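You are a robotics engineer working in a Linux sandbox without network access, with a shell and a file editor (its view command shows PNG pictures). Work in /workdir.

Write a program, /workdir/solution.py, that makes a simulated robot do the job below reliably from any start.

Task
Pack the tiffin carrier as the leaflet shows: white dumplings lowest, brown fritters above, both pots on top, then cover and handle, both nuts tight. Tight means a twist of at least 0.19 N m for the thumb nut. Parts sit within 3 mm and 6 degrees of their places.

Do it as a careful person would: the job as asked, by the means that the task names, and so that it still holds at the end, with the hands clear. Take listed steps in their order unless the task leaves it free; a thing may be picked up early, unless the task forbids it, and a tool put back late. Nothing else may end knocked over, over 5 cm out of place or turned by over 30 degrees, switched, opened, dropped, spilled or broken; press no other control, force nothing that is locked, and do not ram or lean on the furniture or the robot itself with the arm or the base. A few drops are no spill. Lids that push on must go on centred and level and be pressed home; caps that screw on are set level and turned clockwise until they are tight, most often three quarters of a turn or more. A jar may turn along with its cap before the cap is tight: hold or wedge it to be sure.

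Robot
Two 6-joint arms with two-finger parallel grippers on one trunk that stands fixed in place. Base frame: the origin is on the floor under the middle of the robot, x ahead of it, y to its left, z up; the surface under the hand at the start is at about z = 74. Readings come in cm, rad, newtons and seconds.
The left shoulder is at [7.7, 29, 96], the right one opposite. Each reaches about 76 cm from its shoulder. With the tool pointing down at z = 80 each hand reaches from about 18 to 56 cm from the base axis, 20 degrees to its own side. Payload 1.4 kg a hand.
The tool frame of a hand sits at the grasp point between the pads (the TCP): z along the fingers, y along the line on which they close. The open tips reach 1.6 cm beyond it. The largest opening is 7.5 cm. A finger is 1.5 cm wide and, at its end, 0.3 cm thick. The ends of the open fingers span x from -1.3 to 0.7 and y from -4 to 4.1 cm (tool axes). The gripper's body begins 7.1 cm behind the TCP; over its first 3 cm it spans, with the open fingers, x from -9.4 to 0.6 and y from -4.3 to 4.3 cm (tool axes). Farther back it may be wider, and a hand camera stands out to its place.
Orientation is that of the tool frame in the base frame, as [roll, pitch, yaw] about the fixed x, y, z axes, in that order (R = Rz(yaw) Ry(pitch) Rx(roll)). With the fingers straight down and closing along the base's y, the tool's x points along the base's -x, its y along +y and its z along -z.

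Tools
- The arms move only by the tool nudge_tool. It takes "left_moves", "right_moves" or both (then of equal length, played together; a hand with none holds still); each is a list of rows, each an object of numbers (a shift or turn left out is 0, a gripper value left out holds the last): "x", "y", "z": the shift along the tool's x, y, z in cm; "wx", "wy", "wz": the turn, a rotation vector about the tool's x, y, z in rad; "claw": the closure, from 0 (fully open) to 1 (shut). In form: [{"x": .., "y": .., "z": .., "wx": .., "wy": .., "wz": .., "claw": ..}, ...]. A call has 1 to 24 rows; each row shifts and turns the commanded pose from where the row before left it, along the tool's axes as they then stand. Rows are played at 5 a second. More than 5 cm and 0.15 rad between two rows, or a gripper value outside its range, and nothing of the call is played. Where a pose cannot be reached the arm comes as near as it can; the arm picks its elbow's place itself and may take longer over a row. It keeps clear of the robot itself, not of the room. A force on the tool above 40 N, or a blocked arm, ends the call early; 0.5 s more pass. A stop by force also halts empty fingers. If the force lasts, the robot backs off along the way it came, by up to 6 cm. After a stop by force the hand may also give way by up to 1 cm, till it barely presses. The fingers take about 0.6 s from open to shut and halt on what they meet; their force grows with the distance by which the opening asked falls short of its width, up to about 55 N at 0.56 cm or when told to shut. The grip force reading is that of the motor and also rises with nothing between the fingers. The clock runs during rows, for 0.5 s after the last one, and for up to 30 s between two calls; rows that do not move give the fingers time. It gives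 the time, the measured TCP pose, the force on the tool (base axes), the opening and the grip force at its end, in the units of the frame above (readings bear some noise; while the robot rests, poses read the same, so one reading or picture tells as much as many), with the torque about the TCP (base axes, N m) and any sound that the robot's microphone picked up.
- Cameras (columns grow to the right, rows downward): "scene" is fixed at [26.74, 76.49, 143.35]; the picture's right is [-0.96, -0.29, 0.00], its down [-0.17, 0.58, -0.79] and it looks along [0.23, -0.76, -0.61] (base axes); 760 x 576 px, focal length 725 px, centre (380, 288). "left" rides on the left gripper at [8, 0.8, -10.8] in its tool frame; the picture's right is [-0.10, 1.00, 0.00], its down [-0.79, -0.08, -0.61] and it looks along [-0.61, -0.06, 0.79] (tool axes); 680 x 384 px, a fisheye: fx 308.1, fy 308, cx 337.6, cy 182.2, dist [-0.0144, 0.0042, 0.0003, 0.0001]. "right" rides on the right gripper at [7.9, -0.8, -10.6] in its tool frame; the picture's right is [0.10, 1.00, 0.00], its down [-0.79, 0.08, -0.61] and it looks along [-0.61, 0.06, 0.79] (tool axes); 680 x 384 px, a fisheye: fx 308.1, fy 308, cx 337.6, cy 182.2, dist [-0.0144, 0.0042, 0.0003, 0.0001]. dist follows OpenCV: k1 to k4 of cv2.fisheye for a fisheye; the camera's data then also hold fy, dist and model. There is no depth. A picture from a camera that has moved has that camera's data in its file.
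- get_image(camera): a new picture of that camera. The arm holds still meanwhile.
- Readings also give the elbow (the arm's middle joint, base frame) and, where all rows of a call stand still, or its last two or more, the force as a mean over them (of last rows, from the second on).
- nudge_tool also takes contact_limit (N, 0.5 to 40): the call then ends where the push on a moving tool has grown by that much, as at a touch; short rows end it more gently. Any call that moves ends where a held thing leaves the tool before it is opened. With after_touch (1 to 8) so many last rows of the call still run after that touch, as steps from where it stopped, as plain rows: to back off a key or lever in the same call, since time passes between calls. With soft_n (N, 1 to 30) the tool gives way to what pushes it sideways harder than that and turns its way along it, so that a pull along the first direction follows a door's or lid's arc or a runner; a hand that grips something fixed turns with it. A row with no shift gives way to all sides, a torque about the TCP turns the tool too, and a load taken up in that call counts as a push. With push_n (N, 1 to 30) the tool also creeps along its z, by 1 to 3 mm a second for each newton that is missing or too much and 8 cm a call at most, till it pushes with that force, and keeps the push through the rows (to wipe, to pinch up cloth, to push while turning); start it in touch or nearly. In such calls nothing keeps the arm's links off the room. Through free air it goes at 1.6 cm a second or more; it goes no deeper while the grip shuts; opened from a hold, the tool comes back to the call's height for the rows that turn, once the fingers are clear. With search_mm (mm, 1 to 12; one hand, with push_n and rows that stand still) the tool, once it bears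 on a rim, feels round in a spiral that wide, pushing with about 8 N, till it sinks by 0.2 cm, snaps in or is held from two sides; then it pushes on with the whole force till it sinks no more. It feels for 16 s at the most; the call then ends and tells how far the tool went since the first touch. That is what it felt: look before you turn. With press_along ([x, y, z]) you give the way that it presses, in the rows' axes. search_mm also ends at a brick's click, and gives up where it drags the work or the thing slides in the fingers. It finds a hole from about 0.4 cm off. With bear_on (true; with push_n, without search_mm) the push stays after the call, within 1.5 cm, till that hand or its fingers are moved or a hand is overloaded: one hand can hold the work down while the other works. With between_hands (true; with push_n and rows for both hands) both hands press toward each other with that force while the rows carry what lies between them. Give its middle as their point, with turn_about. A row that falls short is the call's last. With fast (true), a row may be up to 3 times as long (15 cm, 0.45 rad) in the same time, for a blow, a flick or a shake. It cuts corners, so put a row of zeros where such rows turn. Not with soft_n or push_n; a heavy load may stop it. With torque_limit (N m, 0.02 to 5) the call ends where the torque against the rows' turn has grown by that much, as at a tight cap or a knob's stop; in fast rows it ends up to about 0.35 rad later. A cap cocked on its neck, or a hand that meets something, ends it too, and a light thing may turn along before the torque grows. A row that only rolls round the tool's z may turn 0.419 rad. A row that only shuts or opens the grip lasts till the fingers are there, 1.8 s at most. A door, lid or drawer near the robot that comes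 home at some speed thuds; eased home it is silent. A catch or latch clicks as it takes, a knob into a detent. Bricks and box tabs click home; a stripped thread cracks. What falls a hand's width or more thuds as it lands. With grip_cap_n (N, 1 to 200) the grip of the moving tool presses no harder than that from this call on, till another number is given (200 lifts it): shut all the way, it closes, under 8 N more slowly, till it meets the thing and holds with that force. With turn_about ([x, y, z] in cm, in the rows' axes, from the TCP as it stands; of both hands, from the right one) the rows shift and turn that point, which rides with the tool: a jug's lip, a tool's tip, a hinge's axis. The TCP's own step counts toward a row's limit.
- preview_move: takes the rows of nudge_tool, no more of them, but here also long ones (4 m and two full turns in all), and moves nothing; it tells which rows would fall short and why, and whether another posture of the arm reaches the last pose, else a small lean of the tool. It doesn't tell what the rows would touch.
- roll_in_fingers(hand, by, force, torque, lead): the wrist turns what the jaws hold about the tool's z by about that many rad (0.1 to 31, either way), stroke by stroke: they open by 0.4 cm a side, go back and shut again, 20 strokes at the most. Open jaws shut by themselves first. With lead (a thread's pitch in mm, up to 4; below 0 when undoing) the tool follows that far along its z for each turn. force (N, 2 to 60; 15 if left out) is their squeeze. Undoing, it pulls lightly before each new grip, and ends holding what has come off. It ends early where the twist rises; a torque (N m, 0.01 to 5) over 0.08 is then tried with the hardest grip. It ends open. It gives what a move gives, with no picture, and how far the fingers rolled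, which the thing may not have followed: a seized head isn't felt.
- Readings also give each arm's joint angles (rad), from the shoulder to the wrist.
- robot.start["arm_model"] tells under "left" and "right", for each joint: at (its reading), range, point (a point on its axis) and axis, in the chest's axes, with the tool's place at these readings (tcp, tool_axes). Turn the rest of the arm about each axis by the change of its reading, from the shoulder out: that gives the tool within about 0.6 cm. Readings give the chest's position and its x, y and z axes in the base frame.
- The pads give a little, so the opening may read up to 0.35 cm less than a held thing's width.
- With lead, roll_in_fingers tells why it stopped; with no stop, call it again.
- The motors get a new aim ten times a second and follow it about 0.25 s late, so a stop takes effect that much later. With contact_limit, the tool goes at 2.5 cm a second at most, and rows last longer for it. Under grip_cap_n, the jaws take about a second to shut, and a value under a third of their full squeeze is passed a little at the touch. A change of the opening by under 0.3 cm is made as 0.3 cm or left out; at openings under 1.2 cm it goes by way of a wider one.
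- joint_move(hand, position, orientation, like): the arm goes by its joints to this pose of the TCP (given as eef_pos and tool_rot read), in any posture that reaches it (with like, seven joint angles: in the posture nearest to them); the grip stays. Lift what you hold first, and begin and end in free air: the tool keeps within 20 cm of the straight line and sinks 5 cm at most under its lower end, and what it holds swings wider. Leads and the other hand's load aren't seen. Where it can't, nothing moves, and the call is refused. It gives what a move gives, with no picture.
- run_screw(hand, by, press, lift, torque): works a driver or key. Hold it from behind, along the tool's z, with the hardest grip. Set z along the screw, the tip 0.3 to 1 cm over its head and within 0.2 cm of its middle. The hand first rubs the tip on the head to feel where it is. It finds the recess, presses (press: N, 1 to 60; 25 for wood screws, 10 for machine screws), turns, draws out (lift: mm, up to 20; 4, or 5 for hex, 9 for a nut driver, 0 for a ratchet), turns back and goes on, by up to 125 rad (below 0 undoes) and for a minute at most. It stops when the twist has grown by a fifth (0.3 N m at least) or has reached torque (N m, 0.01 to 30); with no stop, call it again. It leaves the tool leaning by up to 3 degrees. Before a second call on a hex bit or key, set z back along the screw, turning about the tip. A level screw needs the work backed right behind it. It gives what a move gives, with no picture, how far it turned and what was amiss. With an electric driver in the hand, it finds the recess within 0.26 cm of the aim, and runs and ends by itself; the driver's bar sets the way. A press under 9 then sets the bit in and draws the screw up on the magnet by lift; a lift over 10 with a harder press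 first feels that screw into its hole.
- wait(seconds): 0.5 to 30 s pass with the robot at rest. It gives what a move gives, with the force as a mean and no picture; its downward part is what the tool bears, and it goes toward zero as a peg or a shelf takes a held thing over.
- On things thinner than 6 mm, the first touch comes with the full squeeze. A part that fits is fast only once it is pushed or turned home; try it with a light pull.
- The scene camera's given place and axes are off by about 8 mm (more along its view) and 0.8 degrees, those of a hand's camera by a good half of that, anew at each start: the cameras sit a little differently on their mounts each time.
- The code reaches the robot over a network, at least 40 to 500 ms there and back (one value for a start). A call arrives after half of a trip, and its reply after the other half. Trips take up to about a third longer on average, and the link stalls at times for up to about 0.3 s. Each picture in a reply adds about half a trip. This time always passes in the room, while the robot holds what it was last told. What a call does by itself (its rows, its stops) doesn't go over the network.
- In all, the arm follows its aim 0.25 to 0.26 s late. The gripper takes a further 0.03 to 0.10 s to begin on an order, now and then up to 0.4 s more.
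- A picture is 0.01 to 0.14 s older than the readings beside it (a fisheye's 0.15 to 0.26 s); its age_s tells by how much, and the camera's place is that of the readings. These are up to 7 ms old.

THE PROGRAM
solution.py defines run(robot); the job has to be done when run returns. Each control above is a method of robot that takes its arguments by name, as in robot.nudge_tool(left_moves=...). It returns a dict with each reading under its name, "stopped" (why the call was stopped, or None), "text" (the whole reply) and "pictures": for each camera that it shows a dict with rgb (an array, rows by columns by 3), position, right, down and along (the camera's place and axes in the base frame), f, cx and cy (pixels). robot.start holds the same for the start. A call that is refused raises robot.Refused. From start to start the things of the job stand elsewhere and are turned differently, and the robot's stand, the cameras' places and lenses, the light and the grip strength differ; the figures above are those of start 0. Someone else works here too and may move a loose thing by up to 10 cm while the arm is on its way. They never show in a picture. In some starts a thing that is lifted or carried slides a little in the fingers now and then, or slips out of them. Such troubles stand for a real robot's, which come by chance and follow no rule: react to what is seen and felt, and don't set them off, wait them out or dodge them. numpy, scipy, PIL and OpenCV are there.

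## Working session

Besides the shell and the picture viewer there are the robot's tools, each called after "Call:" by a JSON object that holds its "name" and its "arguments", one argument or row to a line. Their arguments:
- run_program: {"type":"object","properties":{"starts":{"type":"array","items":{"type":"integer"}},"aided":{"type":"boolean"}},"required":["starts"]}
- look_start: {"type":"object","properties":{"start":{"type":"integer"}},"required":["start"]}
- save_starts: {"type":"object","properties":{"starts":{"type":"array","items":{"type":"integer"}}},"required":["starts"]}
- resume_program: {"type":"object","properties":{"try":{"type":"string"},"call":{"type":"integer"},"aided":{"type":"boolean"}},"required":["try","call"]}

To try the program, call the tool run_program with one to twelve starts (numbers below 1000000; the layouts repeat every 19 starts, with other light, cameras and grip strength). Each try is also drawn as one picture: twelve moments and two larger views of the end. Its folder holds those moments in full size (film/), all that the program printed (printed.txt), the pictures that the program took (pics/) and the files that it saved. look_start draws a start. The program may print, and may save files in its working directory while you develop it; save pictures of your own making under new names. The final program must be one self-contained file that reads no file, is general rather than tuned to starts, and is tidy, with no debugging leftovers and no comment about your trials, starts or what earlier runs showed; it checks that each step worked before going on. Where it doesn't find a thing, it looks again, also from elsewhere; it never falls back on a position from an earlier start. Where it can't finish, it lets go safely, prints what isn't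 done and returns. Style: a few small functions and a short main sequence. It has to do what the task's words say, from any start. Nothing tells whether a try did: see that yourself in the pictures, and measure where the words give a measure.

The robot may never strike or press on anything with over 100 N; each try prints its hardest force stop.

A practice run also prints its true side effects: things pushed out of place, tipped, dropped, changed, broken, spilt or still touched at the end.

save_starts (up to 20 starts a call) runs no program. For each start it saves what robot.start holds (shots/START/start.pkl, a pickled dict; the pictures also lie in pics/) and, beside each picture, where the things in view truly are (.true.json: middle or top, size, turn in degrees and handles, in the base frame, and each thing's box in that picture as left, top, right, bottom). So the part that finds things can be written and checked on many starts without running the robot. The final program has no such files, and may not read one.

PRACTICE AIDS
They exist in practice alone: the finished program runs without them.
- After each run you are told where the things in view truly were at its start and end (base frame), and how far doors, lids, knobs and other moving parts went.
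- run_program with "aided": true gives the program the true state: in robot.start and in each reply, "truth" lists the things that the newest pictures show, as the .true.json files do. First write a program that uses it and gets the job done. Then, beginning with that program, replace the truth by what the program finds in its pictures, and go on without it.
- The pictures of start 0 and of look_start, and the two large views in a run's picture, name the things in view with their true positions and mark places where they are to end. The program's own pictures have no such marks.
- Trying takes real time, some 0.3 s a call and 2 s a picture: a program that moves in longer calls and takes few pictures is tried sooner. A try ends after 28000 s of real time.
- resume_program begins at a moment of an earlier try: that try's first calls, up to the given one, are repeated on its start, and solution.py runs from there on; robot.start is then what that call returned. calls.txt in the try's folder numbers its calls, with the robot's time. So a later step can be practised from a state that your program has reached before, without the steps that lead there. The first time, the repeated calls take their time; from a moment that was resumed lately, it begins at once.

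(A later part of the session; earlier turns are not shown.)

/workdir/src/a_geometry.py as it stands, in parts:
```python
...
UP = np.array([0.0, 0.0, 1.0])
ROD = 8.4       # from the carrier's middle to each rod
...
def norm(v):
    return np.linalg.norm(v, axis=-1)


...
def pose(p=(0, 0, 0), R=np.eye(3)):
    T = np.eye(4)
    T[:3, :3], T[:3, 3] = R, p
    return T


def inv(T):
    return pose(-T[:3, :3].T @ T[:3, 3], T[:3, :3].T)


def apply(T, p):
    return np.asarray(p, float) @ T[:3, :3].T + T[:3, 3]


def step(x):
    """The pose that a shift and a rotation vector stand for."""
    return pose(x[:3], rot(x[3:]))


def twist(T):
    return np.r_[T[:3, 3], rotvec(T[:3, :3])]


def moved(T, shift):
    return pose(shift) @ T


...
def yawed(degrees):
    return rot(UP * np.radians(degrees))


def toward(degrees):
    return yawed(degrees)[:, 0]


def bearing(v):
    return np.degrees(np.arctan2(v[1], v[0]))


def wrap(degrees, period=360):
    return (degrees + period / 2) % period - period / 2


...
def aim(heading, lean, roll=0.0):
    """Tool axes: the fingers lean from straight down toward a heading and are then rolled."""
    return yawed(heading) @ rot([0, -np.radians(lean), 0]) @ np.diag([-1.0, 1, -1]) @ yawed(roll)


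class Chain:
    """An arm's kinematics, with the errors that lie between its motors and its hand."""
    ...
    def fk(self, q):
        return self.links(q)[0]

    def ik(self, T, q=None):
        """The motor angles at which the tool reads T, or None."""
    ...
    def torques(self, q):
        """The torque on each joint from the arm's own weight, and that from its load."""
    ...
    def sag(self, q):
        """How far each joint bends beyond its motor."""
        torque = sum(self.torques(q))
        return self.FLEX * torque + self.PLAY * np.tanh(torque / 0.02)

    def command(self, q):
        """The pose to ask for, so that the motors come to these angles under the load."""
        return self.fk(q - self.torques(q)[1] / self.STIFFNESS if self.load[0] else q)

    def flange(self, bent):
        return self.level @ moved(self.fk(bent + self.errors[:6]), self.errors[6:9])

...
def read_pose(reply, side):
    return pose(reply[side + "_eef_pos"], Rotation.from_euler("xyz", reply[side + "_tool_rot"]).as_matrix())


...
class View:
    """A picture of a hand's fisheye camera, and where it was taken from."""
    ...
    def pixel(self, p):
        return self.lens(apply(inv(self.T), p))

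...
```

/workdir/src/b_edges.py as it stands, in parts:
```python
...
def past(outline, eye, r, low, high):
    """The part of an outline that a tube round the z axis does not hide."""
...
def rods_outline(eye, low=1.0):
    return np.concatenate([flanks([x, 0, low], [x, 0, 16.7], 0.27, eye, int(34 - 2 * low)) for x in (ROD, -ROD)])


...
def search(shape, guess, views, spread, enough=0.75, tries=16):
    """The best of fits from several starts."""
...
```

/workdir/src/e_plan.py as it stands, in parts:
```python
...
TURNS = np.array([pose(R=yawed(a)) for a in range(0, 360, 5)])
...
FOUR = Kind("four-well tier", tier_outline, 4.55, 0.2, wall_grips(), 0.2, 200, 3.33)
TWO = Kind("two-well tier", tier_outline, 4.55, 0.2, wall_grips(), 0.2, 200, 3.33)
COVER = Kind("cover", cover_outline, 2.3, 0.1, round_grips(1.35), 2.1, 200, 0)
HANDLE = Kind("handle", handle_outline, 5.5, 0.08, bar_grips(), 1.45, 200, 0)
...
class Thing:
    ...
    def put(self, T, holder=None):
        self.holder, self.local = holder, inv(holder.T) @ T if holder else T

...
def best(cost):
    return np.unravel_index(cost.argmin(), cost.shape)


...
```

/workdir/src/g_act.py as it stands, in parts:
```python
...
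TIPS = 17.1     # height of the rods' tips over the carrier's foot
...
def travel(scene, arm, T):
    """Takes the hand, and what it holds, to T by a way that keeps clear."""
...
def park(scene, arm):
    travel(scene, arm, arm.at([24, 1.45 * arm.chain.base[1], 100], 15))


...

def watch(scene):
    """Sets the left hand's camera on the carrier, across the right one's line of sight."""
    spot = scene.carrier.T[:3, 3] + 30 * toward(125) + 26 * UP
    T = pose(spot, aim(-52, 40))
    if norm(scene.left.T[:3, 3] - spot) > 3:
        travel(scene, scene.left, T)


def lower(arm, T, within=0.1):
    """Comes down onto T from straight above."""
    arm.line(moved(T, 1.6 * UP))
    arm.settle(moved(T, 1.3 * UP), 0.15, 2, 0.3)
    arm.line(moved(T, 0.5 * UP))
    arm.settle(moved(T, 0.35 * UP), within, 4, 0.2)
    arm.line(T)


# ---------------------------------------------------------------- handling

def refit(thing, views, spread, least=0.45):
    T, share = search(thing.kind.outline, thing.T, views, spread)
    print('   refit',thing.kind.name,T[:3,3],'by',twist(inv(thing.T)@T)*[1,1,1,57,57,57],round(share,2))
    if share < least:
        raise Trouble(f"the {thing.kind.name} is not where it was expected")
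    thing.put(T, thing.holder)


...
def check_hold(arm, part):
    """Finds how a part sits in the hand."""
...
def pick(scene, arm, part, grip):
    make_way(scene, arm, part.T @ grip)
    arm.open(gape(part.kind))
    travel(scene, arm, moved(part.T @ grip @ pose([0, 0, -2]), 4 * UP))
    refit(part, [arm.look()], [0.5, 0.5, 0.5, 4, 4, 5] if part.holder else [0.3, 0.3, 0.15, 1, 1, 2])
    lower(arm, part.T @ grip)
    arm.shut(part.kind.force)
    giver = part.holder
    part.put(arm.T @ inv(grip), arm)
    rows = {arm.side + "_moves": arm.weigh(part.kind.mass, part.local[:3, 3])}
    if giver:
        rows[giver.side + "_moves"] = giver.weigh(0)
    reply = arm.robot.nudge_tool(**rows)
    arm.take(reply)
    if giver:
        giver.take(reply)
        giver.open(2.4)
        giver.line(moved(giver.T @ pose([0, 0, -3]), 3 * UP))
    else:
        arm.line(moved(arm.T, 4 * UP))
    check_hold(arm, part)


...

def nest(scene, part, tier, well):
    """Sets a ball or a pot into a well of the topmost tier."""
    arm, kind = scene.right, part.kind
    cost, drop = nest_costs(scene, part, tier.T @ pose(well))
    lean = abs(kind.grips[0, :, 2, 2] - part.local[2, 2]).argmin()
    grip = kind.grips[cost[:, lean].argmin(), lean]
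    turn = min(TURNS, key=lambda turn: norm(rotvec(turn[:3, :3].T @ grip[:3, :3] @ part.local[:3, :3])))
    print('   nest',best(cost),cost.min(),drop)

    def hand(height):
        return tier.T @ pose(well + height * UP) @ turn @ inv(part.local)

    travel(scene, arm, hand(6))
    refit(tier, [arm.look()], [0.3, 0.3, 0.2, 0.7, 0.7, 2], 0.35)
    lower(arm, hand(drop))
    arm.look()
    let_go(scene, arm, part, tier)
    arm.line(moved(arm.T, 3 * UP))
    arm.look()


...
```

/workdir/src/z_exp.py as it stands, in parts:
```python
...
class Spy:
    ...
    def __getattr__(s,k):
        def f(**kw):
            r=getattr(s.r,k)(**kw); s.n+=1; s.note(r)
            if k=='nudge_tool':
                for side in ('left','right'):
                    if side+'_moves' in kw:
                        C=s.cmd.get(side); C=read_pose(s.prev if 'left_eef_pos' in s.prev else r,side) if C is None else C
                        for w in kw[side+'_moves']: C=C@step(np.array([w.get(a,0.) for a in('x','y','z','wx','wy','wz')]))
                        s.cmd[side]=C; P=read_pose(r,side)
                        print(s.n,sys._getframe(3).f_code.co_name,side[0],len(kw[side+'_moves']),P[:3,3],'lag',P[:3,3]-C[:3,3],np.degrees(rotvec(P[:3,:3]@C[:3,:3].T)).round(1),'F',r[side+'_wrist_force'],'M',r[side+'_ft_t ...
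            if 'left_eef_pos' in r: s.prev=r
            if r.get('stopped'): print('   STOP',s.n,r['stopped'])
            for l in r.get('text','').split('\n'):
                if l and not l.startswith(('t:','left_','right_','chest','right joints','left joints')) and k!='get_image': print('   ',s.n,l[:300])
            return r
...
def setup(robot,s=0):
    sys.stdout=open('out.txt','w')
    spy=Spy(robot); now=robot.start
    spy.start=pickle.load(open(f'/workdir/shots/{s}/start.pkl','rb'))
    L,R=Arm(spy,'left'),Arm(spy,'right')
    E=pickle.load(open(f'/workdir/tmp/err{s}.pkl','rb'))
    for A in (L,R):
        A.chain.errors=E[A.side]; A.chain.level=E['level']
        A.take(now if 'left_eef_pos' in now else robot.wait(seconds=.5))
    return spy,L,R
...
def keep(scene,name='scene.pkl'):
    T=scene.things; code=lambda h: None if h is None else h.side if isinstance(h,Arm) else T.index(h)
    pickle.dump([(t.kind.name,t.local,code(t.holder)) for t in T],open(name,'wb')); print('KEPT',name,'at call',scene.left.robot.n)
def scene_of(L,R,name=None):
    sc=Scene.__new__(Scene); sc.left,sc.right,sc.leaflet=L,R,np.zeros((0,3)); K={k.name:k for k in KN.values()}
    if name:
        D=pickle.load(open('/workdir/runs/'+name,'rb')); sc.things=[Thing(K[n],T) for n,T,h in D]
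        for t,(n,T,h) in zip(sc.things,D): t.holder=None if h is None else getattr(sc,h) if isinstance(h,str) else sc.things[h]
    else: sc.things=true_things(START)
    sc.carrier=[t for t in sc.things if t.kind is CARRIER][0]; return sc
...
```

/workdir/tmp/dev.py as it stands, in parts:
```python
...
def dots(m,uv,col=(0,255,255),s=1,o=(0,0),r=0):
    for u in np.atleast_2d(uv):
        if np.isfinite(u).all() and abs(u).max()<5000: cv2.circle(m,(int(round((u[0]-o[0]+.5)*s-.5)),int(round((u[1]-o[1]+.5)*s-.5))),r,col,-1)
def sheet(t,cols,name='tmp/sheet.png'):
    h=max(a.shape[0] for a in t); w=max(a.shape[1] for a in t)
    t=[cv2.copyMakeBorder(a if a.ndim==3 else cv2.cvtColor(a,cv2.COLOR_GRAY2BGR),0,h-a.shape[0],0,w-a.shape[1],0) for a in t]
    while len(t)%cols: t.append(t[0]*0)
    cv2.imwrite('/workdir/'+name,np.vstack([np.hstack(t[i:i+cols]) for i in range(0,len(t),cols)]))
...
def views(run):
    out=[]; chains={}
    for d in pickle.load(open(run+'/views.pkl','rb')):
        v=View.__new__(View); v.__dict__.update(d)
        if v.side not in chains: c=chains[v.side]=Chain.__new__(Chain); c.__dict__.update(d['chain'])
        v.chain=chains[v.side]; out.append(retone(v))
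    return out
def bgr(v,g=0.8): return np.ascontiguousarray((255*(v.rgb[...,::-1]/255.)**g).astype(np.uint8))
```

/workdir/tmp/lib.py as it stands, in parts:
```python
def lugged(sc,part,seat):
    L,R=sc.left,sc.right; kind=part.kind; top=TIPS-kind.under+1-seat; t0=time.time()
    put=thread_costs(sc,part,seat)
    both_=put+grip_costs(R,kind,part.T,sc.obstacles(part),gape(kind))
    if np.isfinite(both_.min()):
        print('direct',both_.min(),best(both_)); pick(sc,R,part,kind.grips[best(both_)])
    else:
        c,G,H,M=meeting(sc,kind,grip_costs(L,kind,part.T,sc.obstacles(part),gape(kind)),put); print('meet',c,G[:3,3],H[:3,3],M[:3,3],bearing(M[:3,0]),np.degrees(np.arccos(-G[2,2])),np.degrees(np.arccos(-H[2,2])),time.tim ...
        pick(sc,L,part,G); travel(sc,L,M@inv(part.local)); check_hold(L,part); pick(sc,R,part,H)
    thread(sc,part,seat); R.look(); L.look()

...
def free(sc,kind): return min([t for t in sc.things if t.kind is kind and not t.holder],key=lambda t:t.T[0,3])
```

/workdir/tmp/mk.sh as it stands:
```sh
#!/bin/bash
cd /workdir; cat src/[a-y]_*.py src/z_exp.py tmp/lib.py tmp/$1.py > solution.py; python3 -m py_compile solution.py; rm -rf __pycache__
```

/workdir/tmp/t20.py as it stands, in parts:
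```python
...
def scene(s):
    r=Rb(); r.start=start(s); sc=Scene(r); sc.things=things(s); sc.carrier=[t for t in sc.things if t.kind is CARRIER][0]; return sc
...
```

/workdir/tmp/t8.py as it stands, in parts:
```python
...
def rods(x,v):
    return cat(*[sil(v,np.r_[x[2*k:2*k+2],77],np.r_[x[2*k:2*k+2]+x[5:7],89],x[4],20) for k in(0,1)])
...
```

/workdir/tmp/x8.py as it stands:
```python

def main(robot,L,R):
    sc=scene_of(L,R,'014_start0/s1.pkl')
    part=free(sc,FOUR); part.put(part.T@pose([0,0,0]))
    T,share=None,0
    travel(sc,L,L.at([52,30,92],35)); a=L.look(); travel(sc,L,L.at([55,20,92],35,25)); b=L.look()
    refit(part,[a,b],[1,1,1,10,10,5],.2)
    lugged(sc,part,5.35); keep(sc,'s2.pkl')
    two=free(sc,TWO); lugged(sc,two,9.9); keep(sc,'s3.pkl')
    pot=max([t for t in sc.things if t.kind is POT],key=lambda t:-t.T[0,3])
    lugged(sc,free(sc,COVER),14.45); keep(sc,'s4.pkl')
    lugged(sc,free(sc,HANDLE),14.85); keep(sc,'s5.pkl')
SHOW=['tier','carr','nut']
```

```bash
cd /workdir && cat > src/d_arm.py <<'E'


# ---------------------------------------------------------------- moving an arm

class Trouble(Exception):
    """A step did not work; it may be tried again."""


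def between(A, B, share):
    return A @ step(twist(inv(A) @ B) * share)


class Arm:
    """An arm that is moved by the true pose of its grasp point."""

    def __init__(self, robot, side):
        self.robot, self.side, self.chain = robot, side, Chain(robot.start, side)
        self.swing = self.chain.at[0]
        self.take(robot.start)
        self.aimed = self.q

    def take(self, reply):
        angles = np.array(reply[self.side + "_joint angles"])[Chain.JOINTS]
        q = self.chain.ik(read_pose(reply, self.side), angles)
        self.q = angles if q is None else q
        self.swing = np.clip(self.swing, self.q[0] - Chain.PLAY, self.q[0] + Chain.PLAY)
        self.width, self.reply = reply[self.side + "_gripper_width"], reply

    @property
    def bent(self):
        return np.r_[self.swing, (self.q + self.chain.sag(self.q))[1:]]

    @property
    def T(self):
        return self.chain.hand(self.bent)

    @property
    def lag(self):
        """How far the motors trail their command, by friction or by what the hand touches."""
        return self.aimed + self.chain.droop(self.q) - self.q

    def heading(self, p):
        return bearing(p - self.chain.base)

    def at(self, p, lean, turn=0, roll=0):
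        return pose(p, aim(self.heading(p) + turn, lean, roll))

    def motors(self, T, near=None):
        q = self.chain.motors(T, near)
        if q is None:
            raise Trouble(f"the {self.side} arm does not reach {T[:3, 3].round(1)}")
        return q

    def send(self, rows, **options):
        reply = self.robot.nudge_tool(**{self.side + "_moves": rows}, **options)
        self.take(reply)
        if reply["stopped"] or "out of reach" in reply["text"]:
            self.aimed = self.q
            raise Trouble(reply["stopped"] or f"the {self.side} arm fell short")

    def play(self, angles, pace):
        """Commands motor angles one after the other, with straight rows between them."""
        poses = [self.chain.fk(self.aimed)]
        for A, B in zip([self.aimed] + angles, angles):
            A, B = self.chain.fk(A), self.chain.fk(B)
            way = twist(inv(A) @ B)
            n = int(max(norm(way[:3]) / pace, norm(way[3:]) / 0.14)) + 1
            poses += [between(A, B, k / n) for k in range(1, n + 1)]
        rows = [dict(zip(("x", "y", "z", "wx", "wy", "wz"), twist(inv(A) @ B).tolist())) for A, B in zip(poses, poses[1:])]
        self.aimed = angles[-1]
        for k in range(0, len(rows), 24):
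            self.send(rows[k:k + 24])

    def go(self, *stops, pace=4.5):
        """Swings through poses by the joints, eased in and out."""
        stops = np.array([self.aimed] + [q - self.chain.droop(q) for q in map(self.motors, stops)])
        fine = np.concatenate([np.linspace(a, b, 12, endpoint=False) for a, b in zip(stops, stops[1:])] + [stops[-1:]])
        poses = [self.chain.fk(q) for q in fine]
        steps = np.array([twist(inv(A) @ B) for A, B in zip(poses, poses[1:])])
        way = np.r_[0, np.cumsum(np.maximum(norm(steps[:, :3]) / pace, norm(steps[:, 3:]) / 0.135) + 1e-6)]
        shares = np.linspace(0, 1, int(1.35 * way[-1]) + 2)[1:]
        shares = way[-1] * (0.5 * shares + 0.25 * (1 - np.cos(np.pi * shares)))
        self.play(list(np.array([np.interp(shares, way, q) for q in fine.T]).T), 4.8)

    def line(self, *stops, lag=0, pace=1.5):
        """Moves through poses in straight lines, with the command ahead by a lag."""
        offset = self.q - self.motors(self.T, self.q)
        angles = [self.motors(T, self.q) + offset for T in stops]
        self.play([q - self.chain.droop(q) + lag for q in angles], pace)

    def settle(self, T, within=0.08, tries=5, play=0.15):
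        """Works off what friction leaves between the hand and T; the height may be off by some play."""
        for _ in range(tries):
            goal = moved(T, UP * np.clip(self.T[2, 3] - T[2, 3], -play, play))
            miss = twist(inv(self.T) @ goal)
            if max(norm(miss[:3]), 8 * norm(miss[3:])) < within:
                break
            self.line(goal, lag=np.clip(self.lag, -0.025, 0.025))

    def bear(self, mass, place=np.zeros(3)):
        """Takes up a load, or gives it off, where the hand is."""
        lag, self.chain.load = self.lag, (mass, place)
        if mass > 0.03 or norm(self.lag - lag) > 0.005:
            self.play([self.q - self.chain.droop(self.q)], 0.8)

    def open(self, width):
        self.send([{"claw": float(np.clip(1 - width / 7.5, 0, 1))}])

    def shut(self, force):
        self.send([{"claw": 1.0}], grip_cap_n=force)

    def look(self):
        picture = self.robot.get_image(camera=self.side)["pictures"][self.side]
        return View(picture, self.chain, self.bent, self.width)
E
python3 - <<'E'
s=open('src/a_geometry.py').read()
a=s.index("    def command(self"); b=s.index("    def flange")
s=s[:a]+'''    def droop(self, q):
        """How far the load turns each motor from its command."""
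        return self.torques(q)[1] / self.STIFFNESS

'''+s[b:]
open('src/a_geometry.py','w').write(s)

s=open('src/g_act.py').read()
a=s.index("def watch("); b=s.index("def lower(")
s=s[:a]+s[b:]
a=s.index("def lower("); b=s.index("# ---------------------------------------------------------------- handling")
s=s[:a]+'''def lower(arm, T, within=0.1):
    """Comes down onto T from straight above."""
    arm.line(moved(T, 1.2 * UP))
    arm.settle(moved(T, 1.2 * UP), 0.15, 2, 0.4)
    arm.line(moved(T, 0.45 * UP), lag=arm.lag)
    arm.settle(moved(T, 0.35 * UP), within, 4, 0.2)
    arm.line(T, lag=arm.lag)


def wiggle(arm, T, about, radius, lag):
    """Circles round T in a widening and closing spiral, and turns a little about a point."""
    shares = np.linspace(0, 1, 23)[1:]
    arm.line(*[pose(about + radius * np.sin(np.pi * s) * toward(1000 * s), yawed(5 * radius * np.sin(4 * np.pi * s)))
               @ pose(-about) @ T for s in shares], lag=lag)


'''+s[b:]
a=s.index("    rows = {arm.side"); b=s.index("def nest(")
s=s[:a]+'''    arm.bear(part.kind.mass, part.local[:3, 3])
    if giver:
        giver.bear(0)
        giver.open(2.4)
        giver.line(moved(giver.T @ pose([0, 0, -3]), 3.5 * UP))
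    else:
        arm.line(moved(arm.T, 4 * UP))
    check_hold(arm, part)


def let_go(scene, arm, part, holder=None):
    arm.bear(0)
    arm.open(max(part.kind.width + 0.8, 1.4))
    part.put(part.T, holder)
    arm.line(moved(arm.T, 4.5 * UP))


def sight_rods(scene, view, spread, part=None):
    """Measures where the rods are, from those stretches of them that the camera sees."""
    carrier = scene.carrier
    parts = [t for t in scene.things if t.holder is carrier and t.kind.lugged] + [part] * bool(part)

    def outline(eye):
        o = rods_outline(eye)
        for t in parts:
            z = (inv(carrier.T) @ t.T)[2, 3]
            o = o[abs(o[:, 2] - z - t.kind.under + 0.2) > 0.8]
            o = past(o, eye, 7.2, z, z + (4.6 if t.kind.under else 0.5))
        return o

    T, share = search(outline, carrier.T, [view], [spread, spread, 0.01, 0.05, 0.05, 4 * spread], 0.6, 6)
    print('   rods by',twist(inv(carrier.T)@T)*[1,1,1,57,57,57],round(share,2),len(outline(apply(inv(T),view.T[:3,3]))))
    if share > 0.4:
        carrier.put(T)
    return share > 0.4


def over_rods(scene, local, height):
    """The right hand's pose that holds a part in line with the rods."""
    arm = scene.right
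    options = [scene.carrier.T @ pose(height * UP) @ turn @ inv(local) for turn in TURNS[::36]]
    return min(options, key=lambda T: abs(wrap(bearing(T[:3, 2]) - arm.heading(T[:3, 3]))))


def study_rods(scene, kind, grip):
    """Measures the rods from the very pose in which a part will hang over them and hide them."""
    arm = scene.right
    travel(scene, arm, moved(over_rods(scene, inv(grip), TIPS - kind.under + 1), 1.5 * UP))
    if not sight_rods(scene, arm.look(), 0.4):
        raise Trouble("the carrier is not where it was expected")


def thread(scene, part, seat):
    """Slides a part's lugs down the rods, till it sits at a height over the carrier's foot."""
    arm, carrier = scene.right, scene.carrier
    top = TIPS - part.kind.under

    def hand(height):
        return over_rods(scene, part.local, height)

    def down_to(height):
        print('   holes',(apply(inv(carrier.T) @ part.T, [[ROD, 0, 0], [-ROD, 0, 0]]) - [0,0,top]).round(2).tolist(),'lag',np.degrees(arm.lag).round(1))
        return apply(inv(carrier.T) @ part.T, [[ROD, 0, 0], [-ROD, 0, 0]])[:, 2].max() < height

    def slide(height, enough, lag, pace):
        arm.line(hand(height), lag=lag, pace=pace)
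        for radius in (0.2, 0.35):
            if not down_to(enough):
                wiggle(arm, hand(height), carrier.T[:3, 3], radius, lag)
        return down_to(enough)

    front = -carrier.T[:3, 1] * np.sign(carrier.T[0, 1])
    travel(scene, arm, moved(hand(top + 2.5), 10 * front))
    check_hold(arm, part)
    arm.line(moved(hand(top + 1.8), 2 * front), hand(top + 1.2))
    for attempt in range(5):
        arm.settle(hand(top + 0.8), 0.15, 3, 0.3)
        view = arm.look()
        refit(part, [view], [0.2, 0.2, 0.2, 2, 2, 2])
        sight_rods(scene, view, 0.07 if attempt == 0 else 0.2, part)
        arm.line(hand(top + 0.4), lag=arm.lag)
        arm.settle(hand(top + 0.25), 0.06, 6, 0.1)
        lag = arm.lag
        down_to(0)
        if slide(top - 1.5, top - 0.7, lag, 0.25):
            break
        arm.line(hand(top + 1.6))
    else:
        raise Trouble(f"the {part.kind.name} does not go onto the rods")
    slide(seat - 0.3, seat + 0.4, lag, 0.8)
    let_go(scene, arm, part, carrier)


'''+s[b:]
open('src/g_act.py','w').write(s)

s=open('src/z_exp.py').read()
s=s.replace("""        A.take(now if 'left_eef_pos' in now else robot.wait(seconds=.5))""","""        A.take(now if 'left_eef_pos' in now else robot.wait(seconds=.5)); A.aimed=A.q""")
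s=s.replace("""                        s.cmd[side]=C; P""","""                        if r.get('stopped'): C=read_pose(r,side)
                        s.cmd[side]=C; P""")
s=s.replace("sys._getframe(3).f_code.co_name","'/'.join(sys._getframe(i).f_code.co_name for i in (3,4))")
s=s.replace("pickle.dump([(t.kind.name,t.local,code(t.holder)) for t in T],","pickle.dump([[(t.kind.name,t.local,code(t.holder)) for t in T],[(A.aimed,A.swing,A.chain.load) for A in (scene.left,scene.right)]],")
s=s.replace("D=pickle.load(open('/workdir/runs/'+name,'rb')); sc","D,E=pickle.load(open('/workdir/runs/'+name,'rb'))\n        for A,e in zip((L,R),E): A.aimed,A.swing,A.chain.load=e; L.robot.cmd[A.side]=A.chain.fk(A.aimed)\n        sc")
s=s.replace("print('KEPT',name,'at call',scene.left.robot.n)","scene.left.robot.wait(seconds=.5); print('KEPT',name,'at call',scene.left.robot.n)")
open('src/z_exp.py','w').write(s)

s=open('tmp/lib.py').read()
s=s.replace("best(both_)); pick(sc,R","best(both_)); study_rods(sc,kind,kind.grips[best(both_)]); pick(sc,R")
s=s.replace("        pick(sc,L,part,G);","        study_rods(sc,kind,H); pick(sc,L,part,G);").replace("pick(sc,R,part,H)","pick(sc,R,part,H); park(sc,L)").replace("R.look(); L.look()","R.look()")
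open('tmp/lib.py','w').write(s)
open('tmp/x8.py','w').write('''
SHOW=['tier','carr','nut']
def main(robot,L,R):
    sc=scene_of(L,R)
    park(sc,L)
    lugged(sc,free(sc,FOUR),.8); keep(sc,'s1.pkl')
    part=free(sc,FOUR)
    travel(sc,L,L.at([52,30,92],35)); a=L.look(); travel(sc,L,L.at([55,20,92],35,25)); b=L.look()
    refit(part,[a,b],[1,1,1,10,10,5],.2); park(sc,L)
    lugged(sc,part,5.4); keep(sc,'s2.pkl')
    two=free(sc,TWO); lugged(sc,two,10); keep(sc,'s3.pkl')
    lugged(sc,free(sc,COVER),14.55); keep(sc,'s4.pkl')
    lugged(sc,free(sc,HANDLE),14.95); keep(sc,'s5.pkl')
''')
E
tmp/mk.sh x8
```

```text
(no output)
```

Call:
{"name": "run_program", "arguments": {
  "starts": [0],
  "aided": true
}}

```text
start 0: the program ran to its end; ended at 245 s after 162 calls; force stops 0; side effects: none; picture: runs/019_start0/film.png
truly, at the start (base frame, cm): tiffin carrier middle [65.3, -10.2, 82.5], turned -83.0 degrees; four-well tier middle [70.2, 28.3, 77.4], turned -128.0 degrees; rice dumpling middle [50.7, 2.0, 76.4], turned 171.0 degrees; rice dumpling middle [48.7, -6.4, 76.4], turned -90.0 degrees; rice dumpling middle [51.7, -13.1, 76.4], turned 3.0 degrees; rice dumpling middle [48.7, -19.2, 76.4], turned -90.0 degrees; four-well tier middle [46.2, 24.5, 77.5], turned -86.0 degrees; unniyappam fritter middle [39.7, 1.5, 76.4], turned 55.0 degrees; unniyappam fritter middle [42.3, -6.4, 76.4], turned -90.0 degrees; unniyappam fritter middle [42.3, -12.8, 76.4], turned -90.0 degrees; unniyappam fritter middle [39.7, -18.2, 76.4], turned 85.0 degrees; two-well tier middle [67.1, -50.5, 77.5], turned -131.0 degrees; chutney pot middle [68.8, 9.4, 77.0], turned -74.0 degrees; chutney pot middle [58.3, 5.4, 76.5], turned -28.0 degrees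; carrier cover middle [42.8, -45.3, 76.4], turned 105.0 degrees; carrying handle middle [60.1, -30.3, 78.0], turned 0.0 degrees
truly, at the end (base frame, cm): tiffin carrier middle [65.2, -9.9, 82.5], turned -86.0 degrees; four-well tier middle [65.1, -9.9, 81.7], turned 94.0 degrees; rice dumpling middle [50.7, 2.0, 76.4], turned 171.0 degrees; rice dumpling middle [48.7, -6.4, 76.4], turned -90.0 degrees; rice dumpling middle [51.7, -13.1, 76.4], turned 3.0 degrees; rice dumpling middle [48.7, -19.2, 76.4], turned -90.0 degrees; four-well tier middle [65.1, -9.9, 77.1], turned -85.0 degrees; unniyappam fritter middle [39.7, 1.5, 76.4], turned 55.0 degrees; unniyappam fritter middle [42.3, -6.4, 76.4], turned -90.0 degrees; unniyappam fritter middle [42.3, -12.8, 76.4], turned -90.0 degrees; unniyappam fritter middle [39.7, -18.2, 76.4], turned 85.0 degrees; two-well tier middle [65.2, -9.9, 86.3], turned -85.0 degrees; chutney pot middle [68.8, 9.4, 77.0], turned -74.0 degrees; chutney pot middle [58.3, 5.4, 76.5], turned -28.0 degrees; carrier cover middle [65.2, -10.0, 89.8], turned 94.0 degrees; carrying handle middle [60.1, -30.3, 78.0], turned 0.0 degrees
```

```bash
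cd /workdir && cat runs/019_start0/out.txt | grep -v 'width' | cut -c1-200
```

```text
direct 1.7588962209749837 (np.int64(49), np.int64(5))
snap 0 call 3 study_rods right [58.4  -8.74 94.5 ] w 7.49 []
   rods by [ 0.13  0.06  0.   -0.01  0.   -0.13] 0.84 128
snap 1 call 7 pick right [39.48 24.98 85.2 ] w 2.62 [('four-well', [46.2, 24.5, 77.5], -86.0, 0)]
   refit four-well tier [46.53 24.42 75.17] by [ 0.1   0.33 -0.03  0.21 -0.05  0.04] 0.89
snap 2 call 17 check_hold right [39.75 26.3  83.03] w 0.38 [('four-well', [46.1, 24.3, 81.4], -89.0, 0)]
   refit four-well tier [46.23 24.3  78.9 ] by [ 0.17 -0.21 -0.09  0.07 -0.04 -1.94] 0.9
snap 3 call 19 check_hold right [49.04 -9.83 94.67] w 0.38 [('four-well', [55.7, -11.3, 93.0], -84.0, 1)]
   refit four-well tier [ 55.68 -11.31  90.55] by [ 0.    0.   -0.02 -0.05 -0.03 -0.21] 0.91
snap 4 call 24 thread right [58.82 -8.95 92.29] w 0.38 [('tiffin ca', [65.3, -10.2, 82.5], -83.0, 0), ('four-well', [65.3, -10.4, 90.3], -84.0, 0)]
   refit four-well tier [ 65.44 -10.35  88.1 ] by [-0.  0. -0.  0.  0. -0.] 0.93
   rods by [-0.1  -0.01  0.    0.   -0.01 -0.16] 1.0 80
   holes [[8.47, -0.05, 0.34], [-8.33, 0.03, 0.39]] lag [ 0.1 -0.2 -0.4  0.8  0.2 -0.1]
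   holes [[8.16, 0.31, -0.49], [-8.63, 0.27, -0.29]] lag [ 0.1  0.3  0.5  0.6  0.8 -0.3]
   holes [[8.45, 0.04, -0.84], [-8.35, 0.06, -0.85]] lag [ 0.2  0.2  0.1  0.3  0.1 -0.1]
   holes [[8.45, 0.04, -0.84], [-8.35, 0.06, -0.85]] lag [ 0.2  0.2  0.1  0.3  0.1 -0.1]
   holes [[8.44, 0.13, -12.23], [-8.36, 0.11, -12.27]] lag [ 0.1  0.8 -0.1 -0.1  0.1  0.1]
   holes [[8.39, 0.15, -12.89], [-8.41, 0.09, -12.91]] lag [ 0.2  0.1 -0.1  0.5  0.2  0.1]
   holes [[8.39, 0.15, -12.89], [-8.41, 0.09, -12.91]] lag [ 0.2  0.1 -0.1  0.5  0.2  0.1]
snap 5 call 34 lugged right [58.56 -8.84 82.84] w 1.38 [('tiffin ca', [65.3, -10.1, 82.5], -84.0, 0), ('four-well', [65.2, -10.1, 77.1], -84.0, 0)]
KEPT s1.pkl at call 35
snap 6 call 37 main left [51.79 30.21 91.96] w 7.49 []
snap 7 call 39 main left [55.09 20.11 92.16] w 7.49 []
   refit four-well tier [69.81 28.44 75.05] by [ 0.12 -0.39 -0.05 -7.26 -6.55 -0.62] 0.83
meet 1.1681665799645022 [-2.01 -6.65  3.89] [5.62 4.03 4.07] [40. -4. 83.] 140.0 56.0 44.0 0.23926138877868652
snap 8 call 42 study_rods right [60.67 -5.43 93.56] w 1.38 [('tiffin ca', [65.3, -10.1, 82.5], -84.0, 0)]
   rods by [-0.13 -0.02  0.    0.   -0.   -0.23] 0.92 107
snap 9 call 45 pick left [65.08 33.66 84.94] w 2.56 [('four-well', [70.2, 28.3, 77.4], -128.0, 10)]
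   refit four-well tier [69.81 28.42 74.96] by [ 0.01  0.02 -0.09 -0.02  0.1   0.78] 0.93
snap 10 call 57 check_hold left [66.89 34.11 83.4 ] w 0.42 [('four-well', [70.2, 28.3, 81.3], -130.0, 5)]
   refit four-well tier [69.58 28.55 79.01] by [ 0.3  -0.62 -0.07  1.29  3.6   1.91] 0.61
snap 11 call 59 check_hold left [46.15 -1.15 86.7 ] w 0.38 [('four-well', [40.1, -4.4, 84.8], 134.0, 4)]
   refit four-well tier [40.46 -4.07 82.69] by [-0.27 -0.02 -0.14  1.13  2.75  4.44] 0.46
snap 12 call 62 pick right [33.22 -5.53 92.43] w 2.59 [('four-well', [40.1, -4.4, 84.8], 134.0, 4)]
   refit four-well tier [40.12 -4.31 82.49] by [ 0.15  0.38 -0.21 -2.28 -1.99 -6.28] 0.56
snap 13 call 72 check_hold right [33.14 -3.6  86.43] w 0.26 [('four-well', [39.7, -4.6, 84.9], 133.0, 4)]
   refit four-well tier [39.88 -4.82 82.5 ] by [-0.28  0.59  0.09  3.21  3.82 -5.88] 0.93
snap 14 call 75 check_hold right [50.55 -6.29 94.88] w 0.26 [('four-well', [55.5, -11.0, 93.3], 96.0, 1)]
   refit four-well tier [ 55.48 -10.96  90.83] by [-0.02  0.02  0.   -0.02  0.    0.22] 0.9
snap 15 call 78 thread right [60.67 -5.35 92.96] w 0.26 [('tiffin ca', [65.3, -10.1, 82.5], -84.0, 0), ('four-well', [65.4, -10.0, 91.3], 95.0, 0)]
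   refit four-well tier [ 65.43 -10.11  88.84] by [ 0.02 -0.   -0.   -0.02 -0.01 -0.11] 0.95
   rods by [ 0.1  -0.09  0.    0.01  0.01 -0.02] 1.0 81
   holes [[-8.42, 0.1, 0.55], [8.37, 0.15, 0.49]] lag [ 0.1 -0.2  0.2  0.6  0.4  0. ]
   holes [[-8.43, 0.27, -0.38], [8.37, 0.27, -0.48]] lag [0.1 0.5 0.8 0.3 0.6 0. ]
   holes [[-8.43, 0.06, -1.01], [8.37, 0.0, -1.02]] lag [-0.1  0.3  0.1  0.6  0.1 -0.1]
   holes [[-8.43, 0.06, -1.01], [8.37, 0.0, -1.02]] lag [-0.1  0.3  0.1  0.6  0.1 -0.1]
   holes [[-8.46, 0.13, -7.83], [8.34, 0.09, -7.87]] lag [ 0.2  0.7  0.   0.6  0.2 -0.1]
   holes [[-8.46, 0.08, -8.25], [8.34, 0.06, -8.3]] lag [ 0.1  0.3 -0.2  1.   0.4 -0.1]
   holes [[-8.46, 0.08, -8.25], [8.34, 0.06, -8.3]] lag [ 0.1  0.3 -0.2  1.   0.4 -0.1]
snap 16 call 93 lugged right [60.46 -5.48 87.49] w 1.34 [('tiffin ca', [65.2, -10.1, 82.5], -84.0, 0), ('four-well', [65.2, -10.1, 81.7], 96.0, 0), ('four-well', [65.2, -10.1, 77.1], -84.0, 0)]
KEPT s2.pkl at call 94
direct 0.889678318429153 (np.int64(44), np.int64(5))
snap 17 call 96 study_rods right [59.96 -5.94 94.2 ] w 1.34 []
   rods by [-0.09  0.07  0.   -0.    0.   -0.57] 0.93 80
snap 18 call 99 pick right [ 65.14 -43.3   85.1 ] w 2.56 [('two-well ', [67.1, -50.5, 77.5], -131.0, 0)]
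   refit two-well tier [ 67.15 -50.43  74.96] by [-0.09 -0.01 -0.24 -0.03  0.16  0.01] 0.94
snap 19 call 109 check_hold right [ 66.94 -43.55  82.9 ] w 0.38 [('two-well ', [67.3, -50.6, 81.2], -133.0, 1)]
   refit two-well tier [ 67.35 -50.37  78.84] by [ 0.08 -0.2   0.    0.45 -0.58 -1.22] 0.95
snap 20 call 112 check_hold right [50.1  -7.22 94.53] w 0.38 [('two-well ', [55.4, -11.5, 92.8], -85.0, 0)]
   refit two-well tier [ 55.38 -11.48  90.39] by [ 0.01 -0.01  0.01 -0.01 -0.    0.2 ] 0.95
snap 21 call 115 thread right [59.99 -5.86 93.06] w 0.38 [('tiffin ca', [65.2, -10.1, 82.5], -84.0, 0), ('two-well ', [65.2, -10.1, 91.3], -85.0, 0)]
   refit two-well tier [ 65.24 -10.14  88.9 ] by [-0.01  0.01 -0.    0.02 -0.01  0.1 ] 0.95
   rods by [ 0.04 -0.01  0.    0.    0.01 -0.03] 1.0 51
   holes [[8.41, 0.02, 0.15], [-8.39, 0.0, 0.15]] lag [-0.1 -0.2 -0.3  0.7  0.1  0.3]
   holes [[8.22, 0.23, -0.44], [-8.58, 0.16, -0.28]] lag [0.  0.6 0.6 0.1 0.6 0.3]
   holes [[8.37, -0.09, -1.15], [-8.43, 0.02, -1.01]] lag [-0.1  0.2  0.   0.3  0.3 -0.2]
   holes [[8.37, -0.09, -1.15], [-8.43, 0.02, -1.01]] lag [-0.1  0.2  0.   0.3  0.3 -0.2]
   holes [[8.04, 0.56, -1.95], [-8.76, 0.54, -1.59]] lag [ 0.   1.4  0.9  0.3  0.8 -0.1]
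   holes [[8.43, -0.05, -3.53], [-8.37, 0.13, -3.39]] lag [-0.1  0.5 -0.4  0.8  0.  -0.3]
   holes [[8.43, -0.05, -3.53], [-8.37, 0.13, -3.39]] lag [-0.1  0.5 -0.4  0.8  0.  -0.3]
snap 22 call 130 lugged right [59.96 -5.7  91.98] w 1.38 [('tiffin ca', [65.2, -9.9, 82.5], -86.0, 0), ('four-well', [65.1, -9.9, 81.7], 94.0, 0), ('two-well ', [65.1, -9.9, 86.3], -85.0, 0)]
KEPT s3.pkl at call 131
direct 1.1892172843257653 (np.int64(55), np.int64(8))
snap 23 call 133 study_rods right [ 64.69 -10.02  96.73] w 1.38 [('two-well ', [65.1, -9.9, 86.3], -85.0, 0)]
   rods by [-0.25  0.11  0.   -0.   -0.   -0.02] 0.85 52
snap 24 call 136 pick right [ 40.85 -45.83  83.12] w 4.48 [('carrier c', [42.8, -45.3, 76.4], 105.0, 0)]
   refit cover [ 42.86 -45.15  75.01] by [ 0.13 -0.09 -0.19 -0.57 -0.44 -0.04] 0.95
snap 25 call 144 check_hold right [ 42.   -45.26  81.38] w 2.05 [('carrier c', [42.6, -45.2, 79.8], 105.0, 1)]
   refit cover [ 42.7  -44.93  78.56] by [ 0.05 -0.06  0.08 -0.21 -0.28 -1.73] 0.7
snap 26 call 146 check_hold right [ 54.62 -11.3   96.28] w 2.05 [('carrier c', [55.2, -11.3, 94.7], 98.0, 1)]
   refit cover [ 55.29 -11.11  93.44] by [ 0.    0.02  0.01  0.11 -0.12  0.4 ] 0.71
snap 27 call 149 thread right [ 64.68 -10.13  95.1 ] w 2.05 [('tiffin ca', [65.2, -9.9, 82.5], -86.0, 0), ('two-well ', [65.1, -9.9, 86.3], -85.0, 0), ('carrier c', [65.1, -10.0, 93.4], 97.0, 1)]
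   refit cover [65.38 -9.94 92.26] by [-0.01 -0.   -0.02  0.07  0.15 -0.24] 0.7
   rods by [ 0.05 -0.03  0.    0.    0.01 -0.06] 0.8 48
   holes [[-8.38, 0.0, 0.07], [8.42, 0.02, 0.13]] lag [-0.2 -0.6  0.6 -0.6 -0.5 -0.1]
   holes [[-8.4, 0.08, -0.03], [8.4, 0.09, -0.05]] lag [-0.2  0.1  2.3 -2.1 -0.6  0.1]
   holes [[-8.46, 0.23, -0.38], [8.34, 0.26, -0.46]] lag [-0.2  0.6  0.2  0.3 -0.5  0.1]
   holes [[-8.46, 0.04, -1.3], [8.34, 0.05, -1.37]] lag [-0.2 -0.1 -0.1  0.2 -0.4 -0.1]
   holes [[-8.5, 0.17, -2.29], [8.3, 0.16, -2.39]] lag [-0.2 -0.1  0.5 -0.1 -0.4 -0.2]
   holes [[-8.5, 0.17, -2.29], [8.3, 0.16, -2.39]] lag [-0.2 -0.1  0.5 -0.1 -0.4 -0.2]
   holes [[-8.5, 0.17, -2.29], [8.3, 0.16, -2.39]] lag [-0.2 -0.1  0.5 -0.1 -0.4 -0.2]
snap 28 call 159 lugged right [ 64.82 -10.    96.46] w 2.94 [('two-well ', [65.2, -9.9, 86.3], -85.0, 0), ('carrier c', [65.2, -10.0, 89.8], 94.0, 0)]
KEPT s4.pkl at call 160
direct 2.1250982232734765 (np.int64(63), np.int64(8))
snap 29 call 162 study_rods right [ 65.43 -10.4   97.91] w 2.94 [('two-well ', [65.2, -9.9, 86.3], -85.0, 0), ('carrier c', [65.2, -10.0, 89.8], 94.0, 0)]
   rods by [ 0.02  0.12 -0.   -0.    0.   -0.28] 0.25 44
Traceback (most recent call last):
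  File "solution.py", line 1092, in run
    try: main(*setup(robot,START))
         ~~~~^^^^^^^^^^^^^^^^^^^^^
  File "solution.py", line 1131, in main
    lugged(sc,free(sc,HANDLE),14.95); keep(sc,'s5.pkl')
    ~~~~~~^^^^^^^^^^^^^^^^^^^^^^^^^^
  File "solution.py", line 1102, in lugged
    print('direct',both_.min(),best(both_)); study_rods(sc,kind,kind.grips[best(both_)]); pick(sc,R,part,kind.grips[best(both_)])
                                             ~~~~~~~~~~^^^^^^^^^^^^^^^^^^^^^^^^^^^^^^^^^
  File "solution.py", line 954, in study_rods
    raise Trouble("the carrier is not where it was expected")
<run_path>.Trouble: the carrier is not where it was expected
```

```bash
cd /workdir && cat > tmp/t22.py <<'E'
exec(open('tmp/dev.py').read())
V=views('runs/019_start0'); D,E=pickle.load(open('runs/019_start0/s4.pkl','rb')); C=[T for n,T,h in D if n=='carrier'][0]
t=[]
for i in (29,27):
    v=V[i]; m=cv2.resize(bgr(v),None,fx=2,fy=2,interpolation=cv2.INTER_CUBIC); dots(m,v.pixel(apply(C,rods_outline(apply(inv(C),v.T[:3,3]))[:,:3])),s=2,r=1); t.append(m[::-1,::-1][150:700])
sheet(t,1)
E
python3 tmp/t22.py
```

```text
(no output)
```

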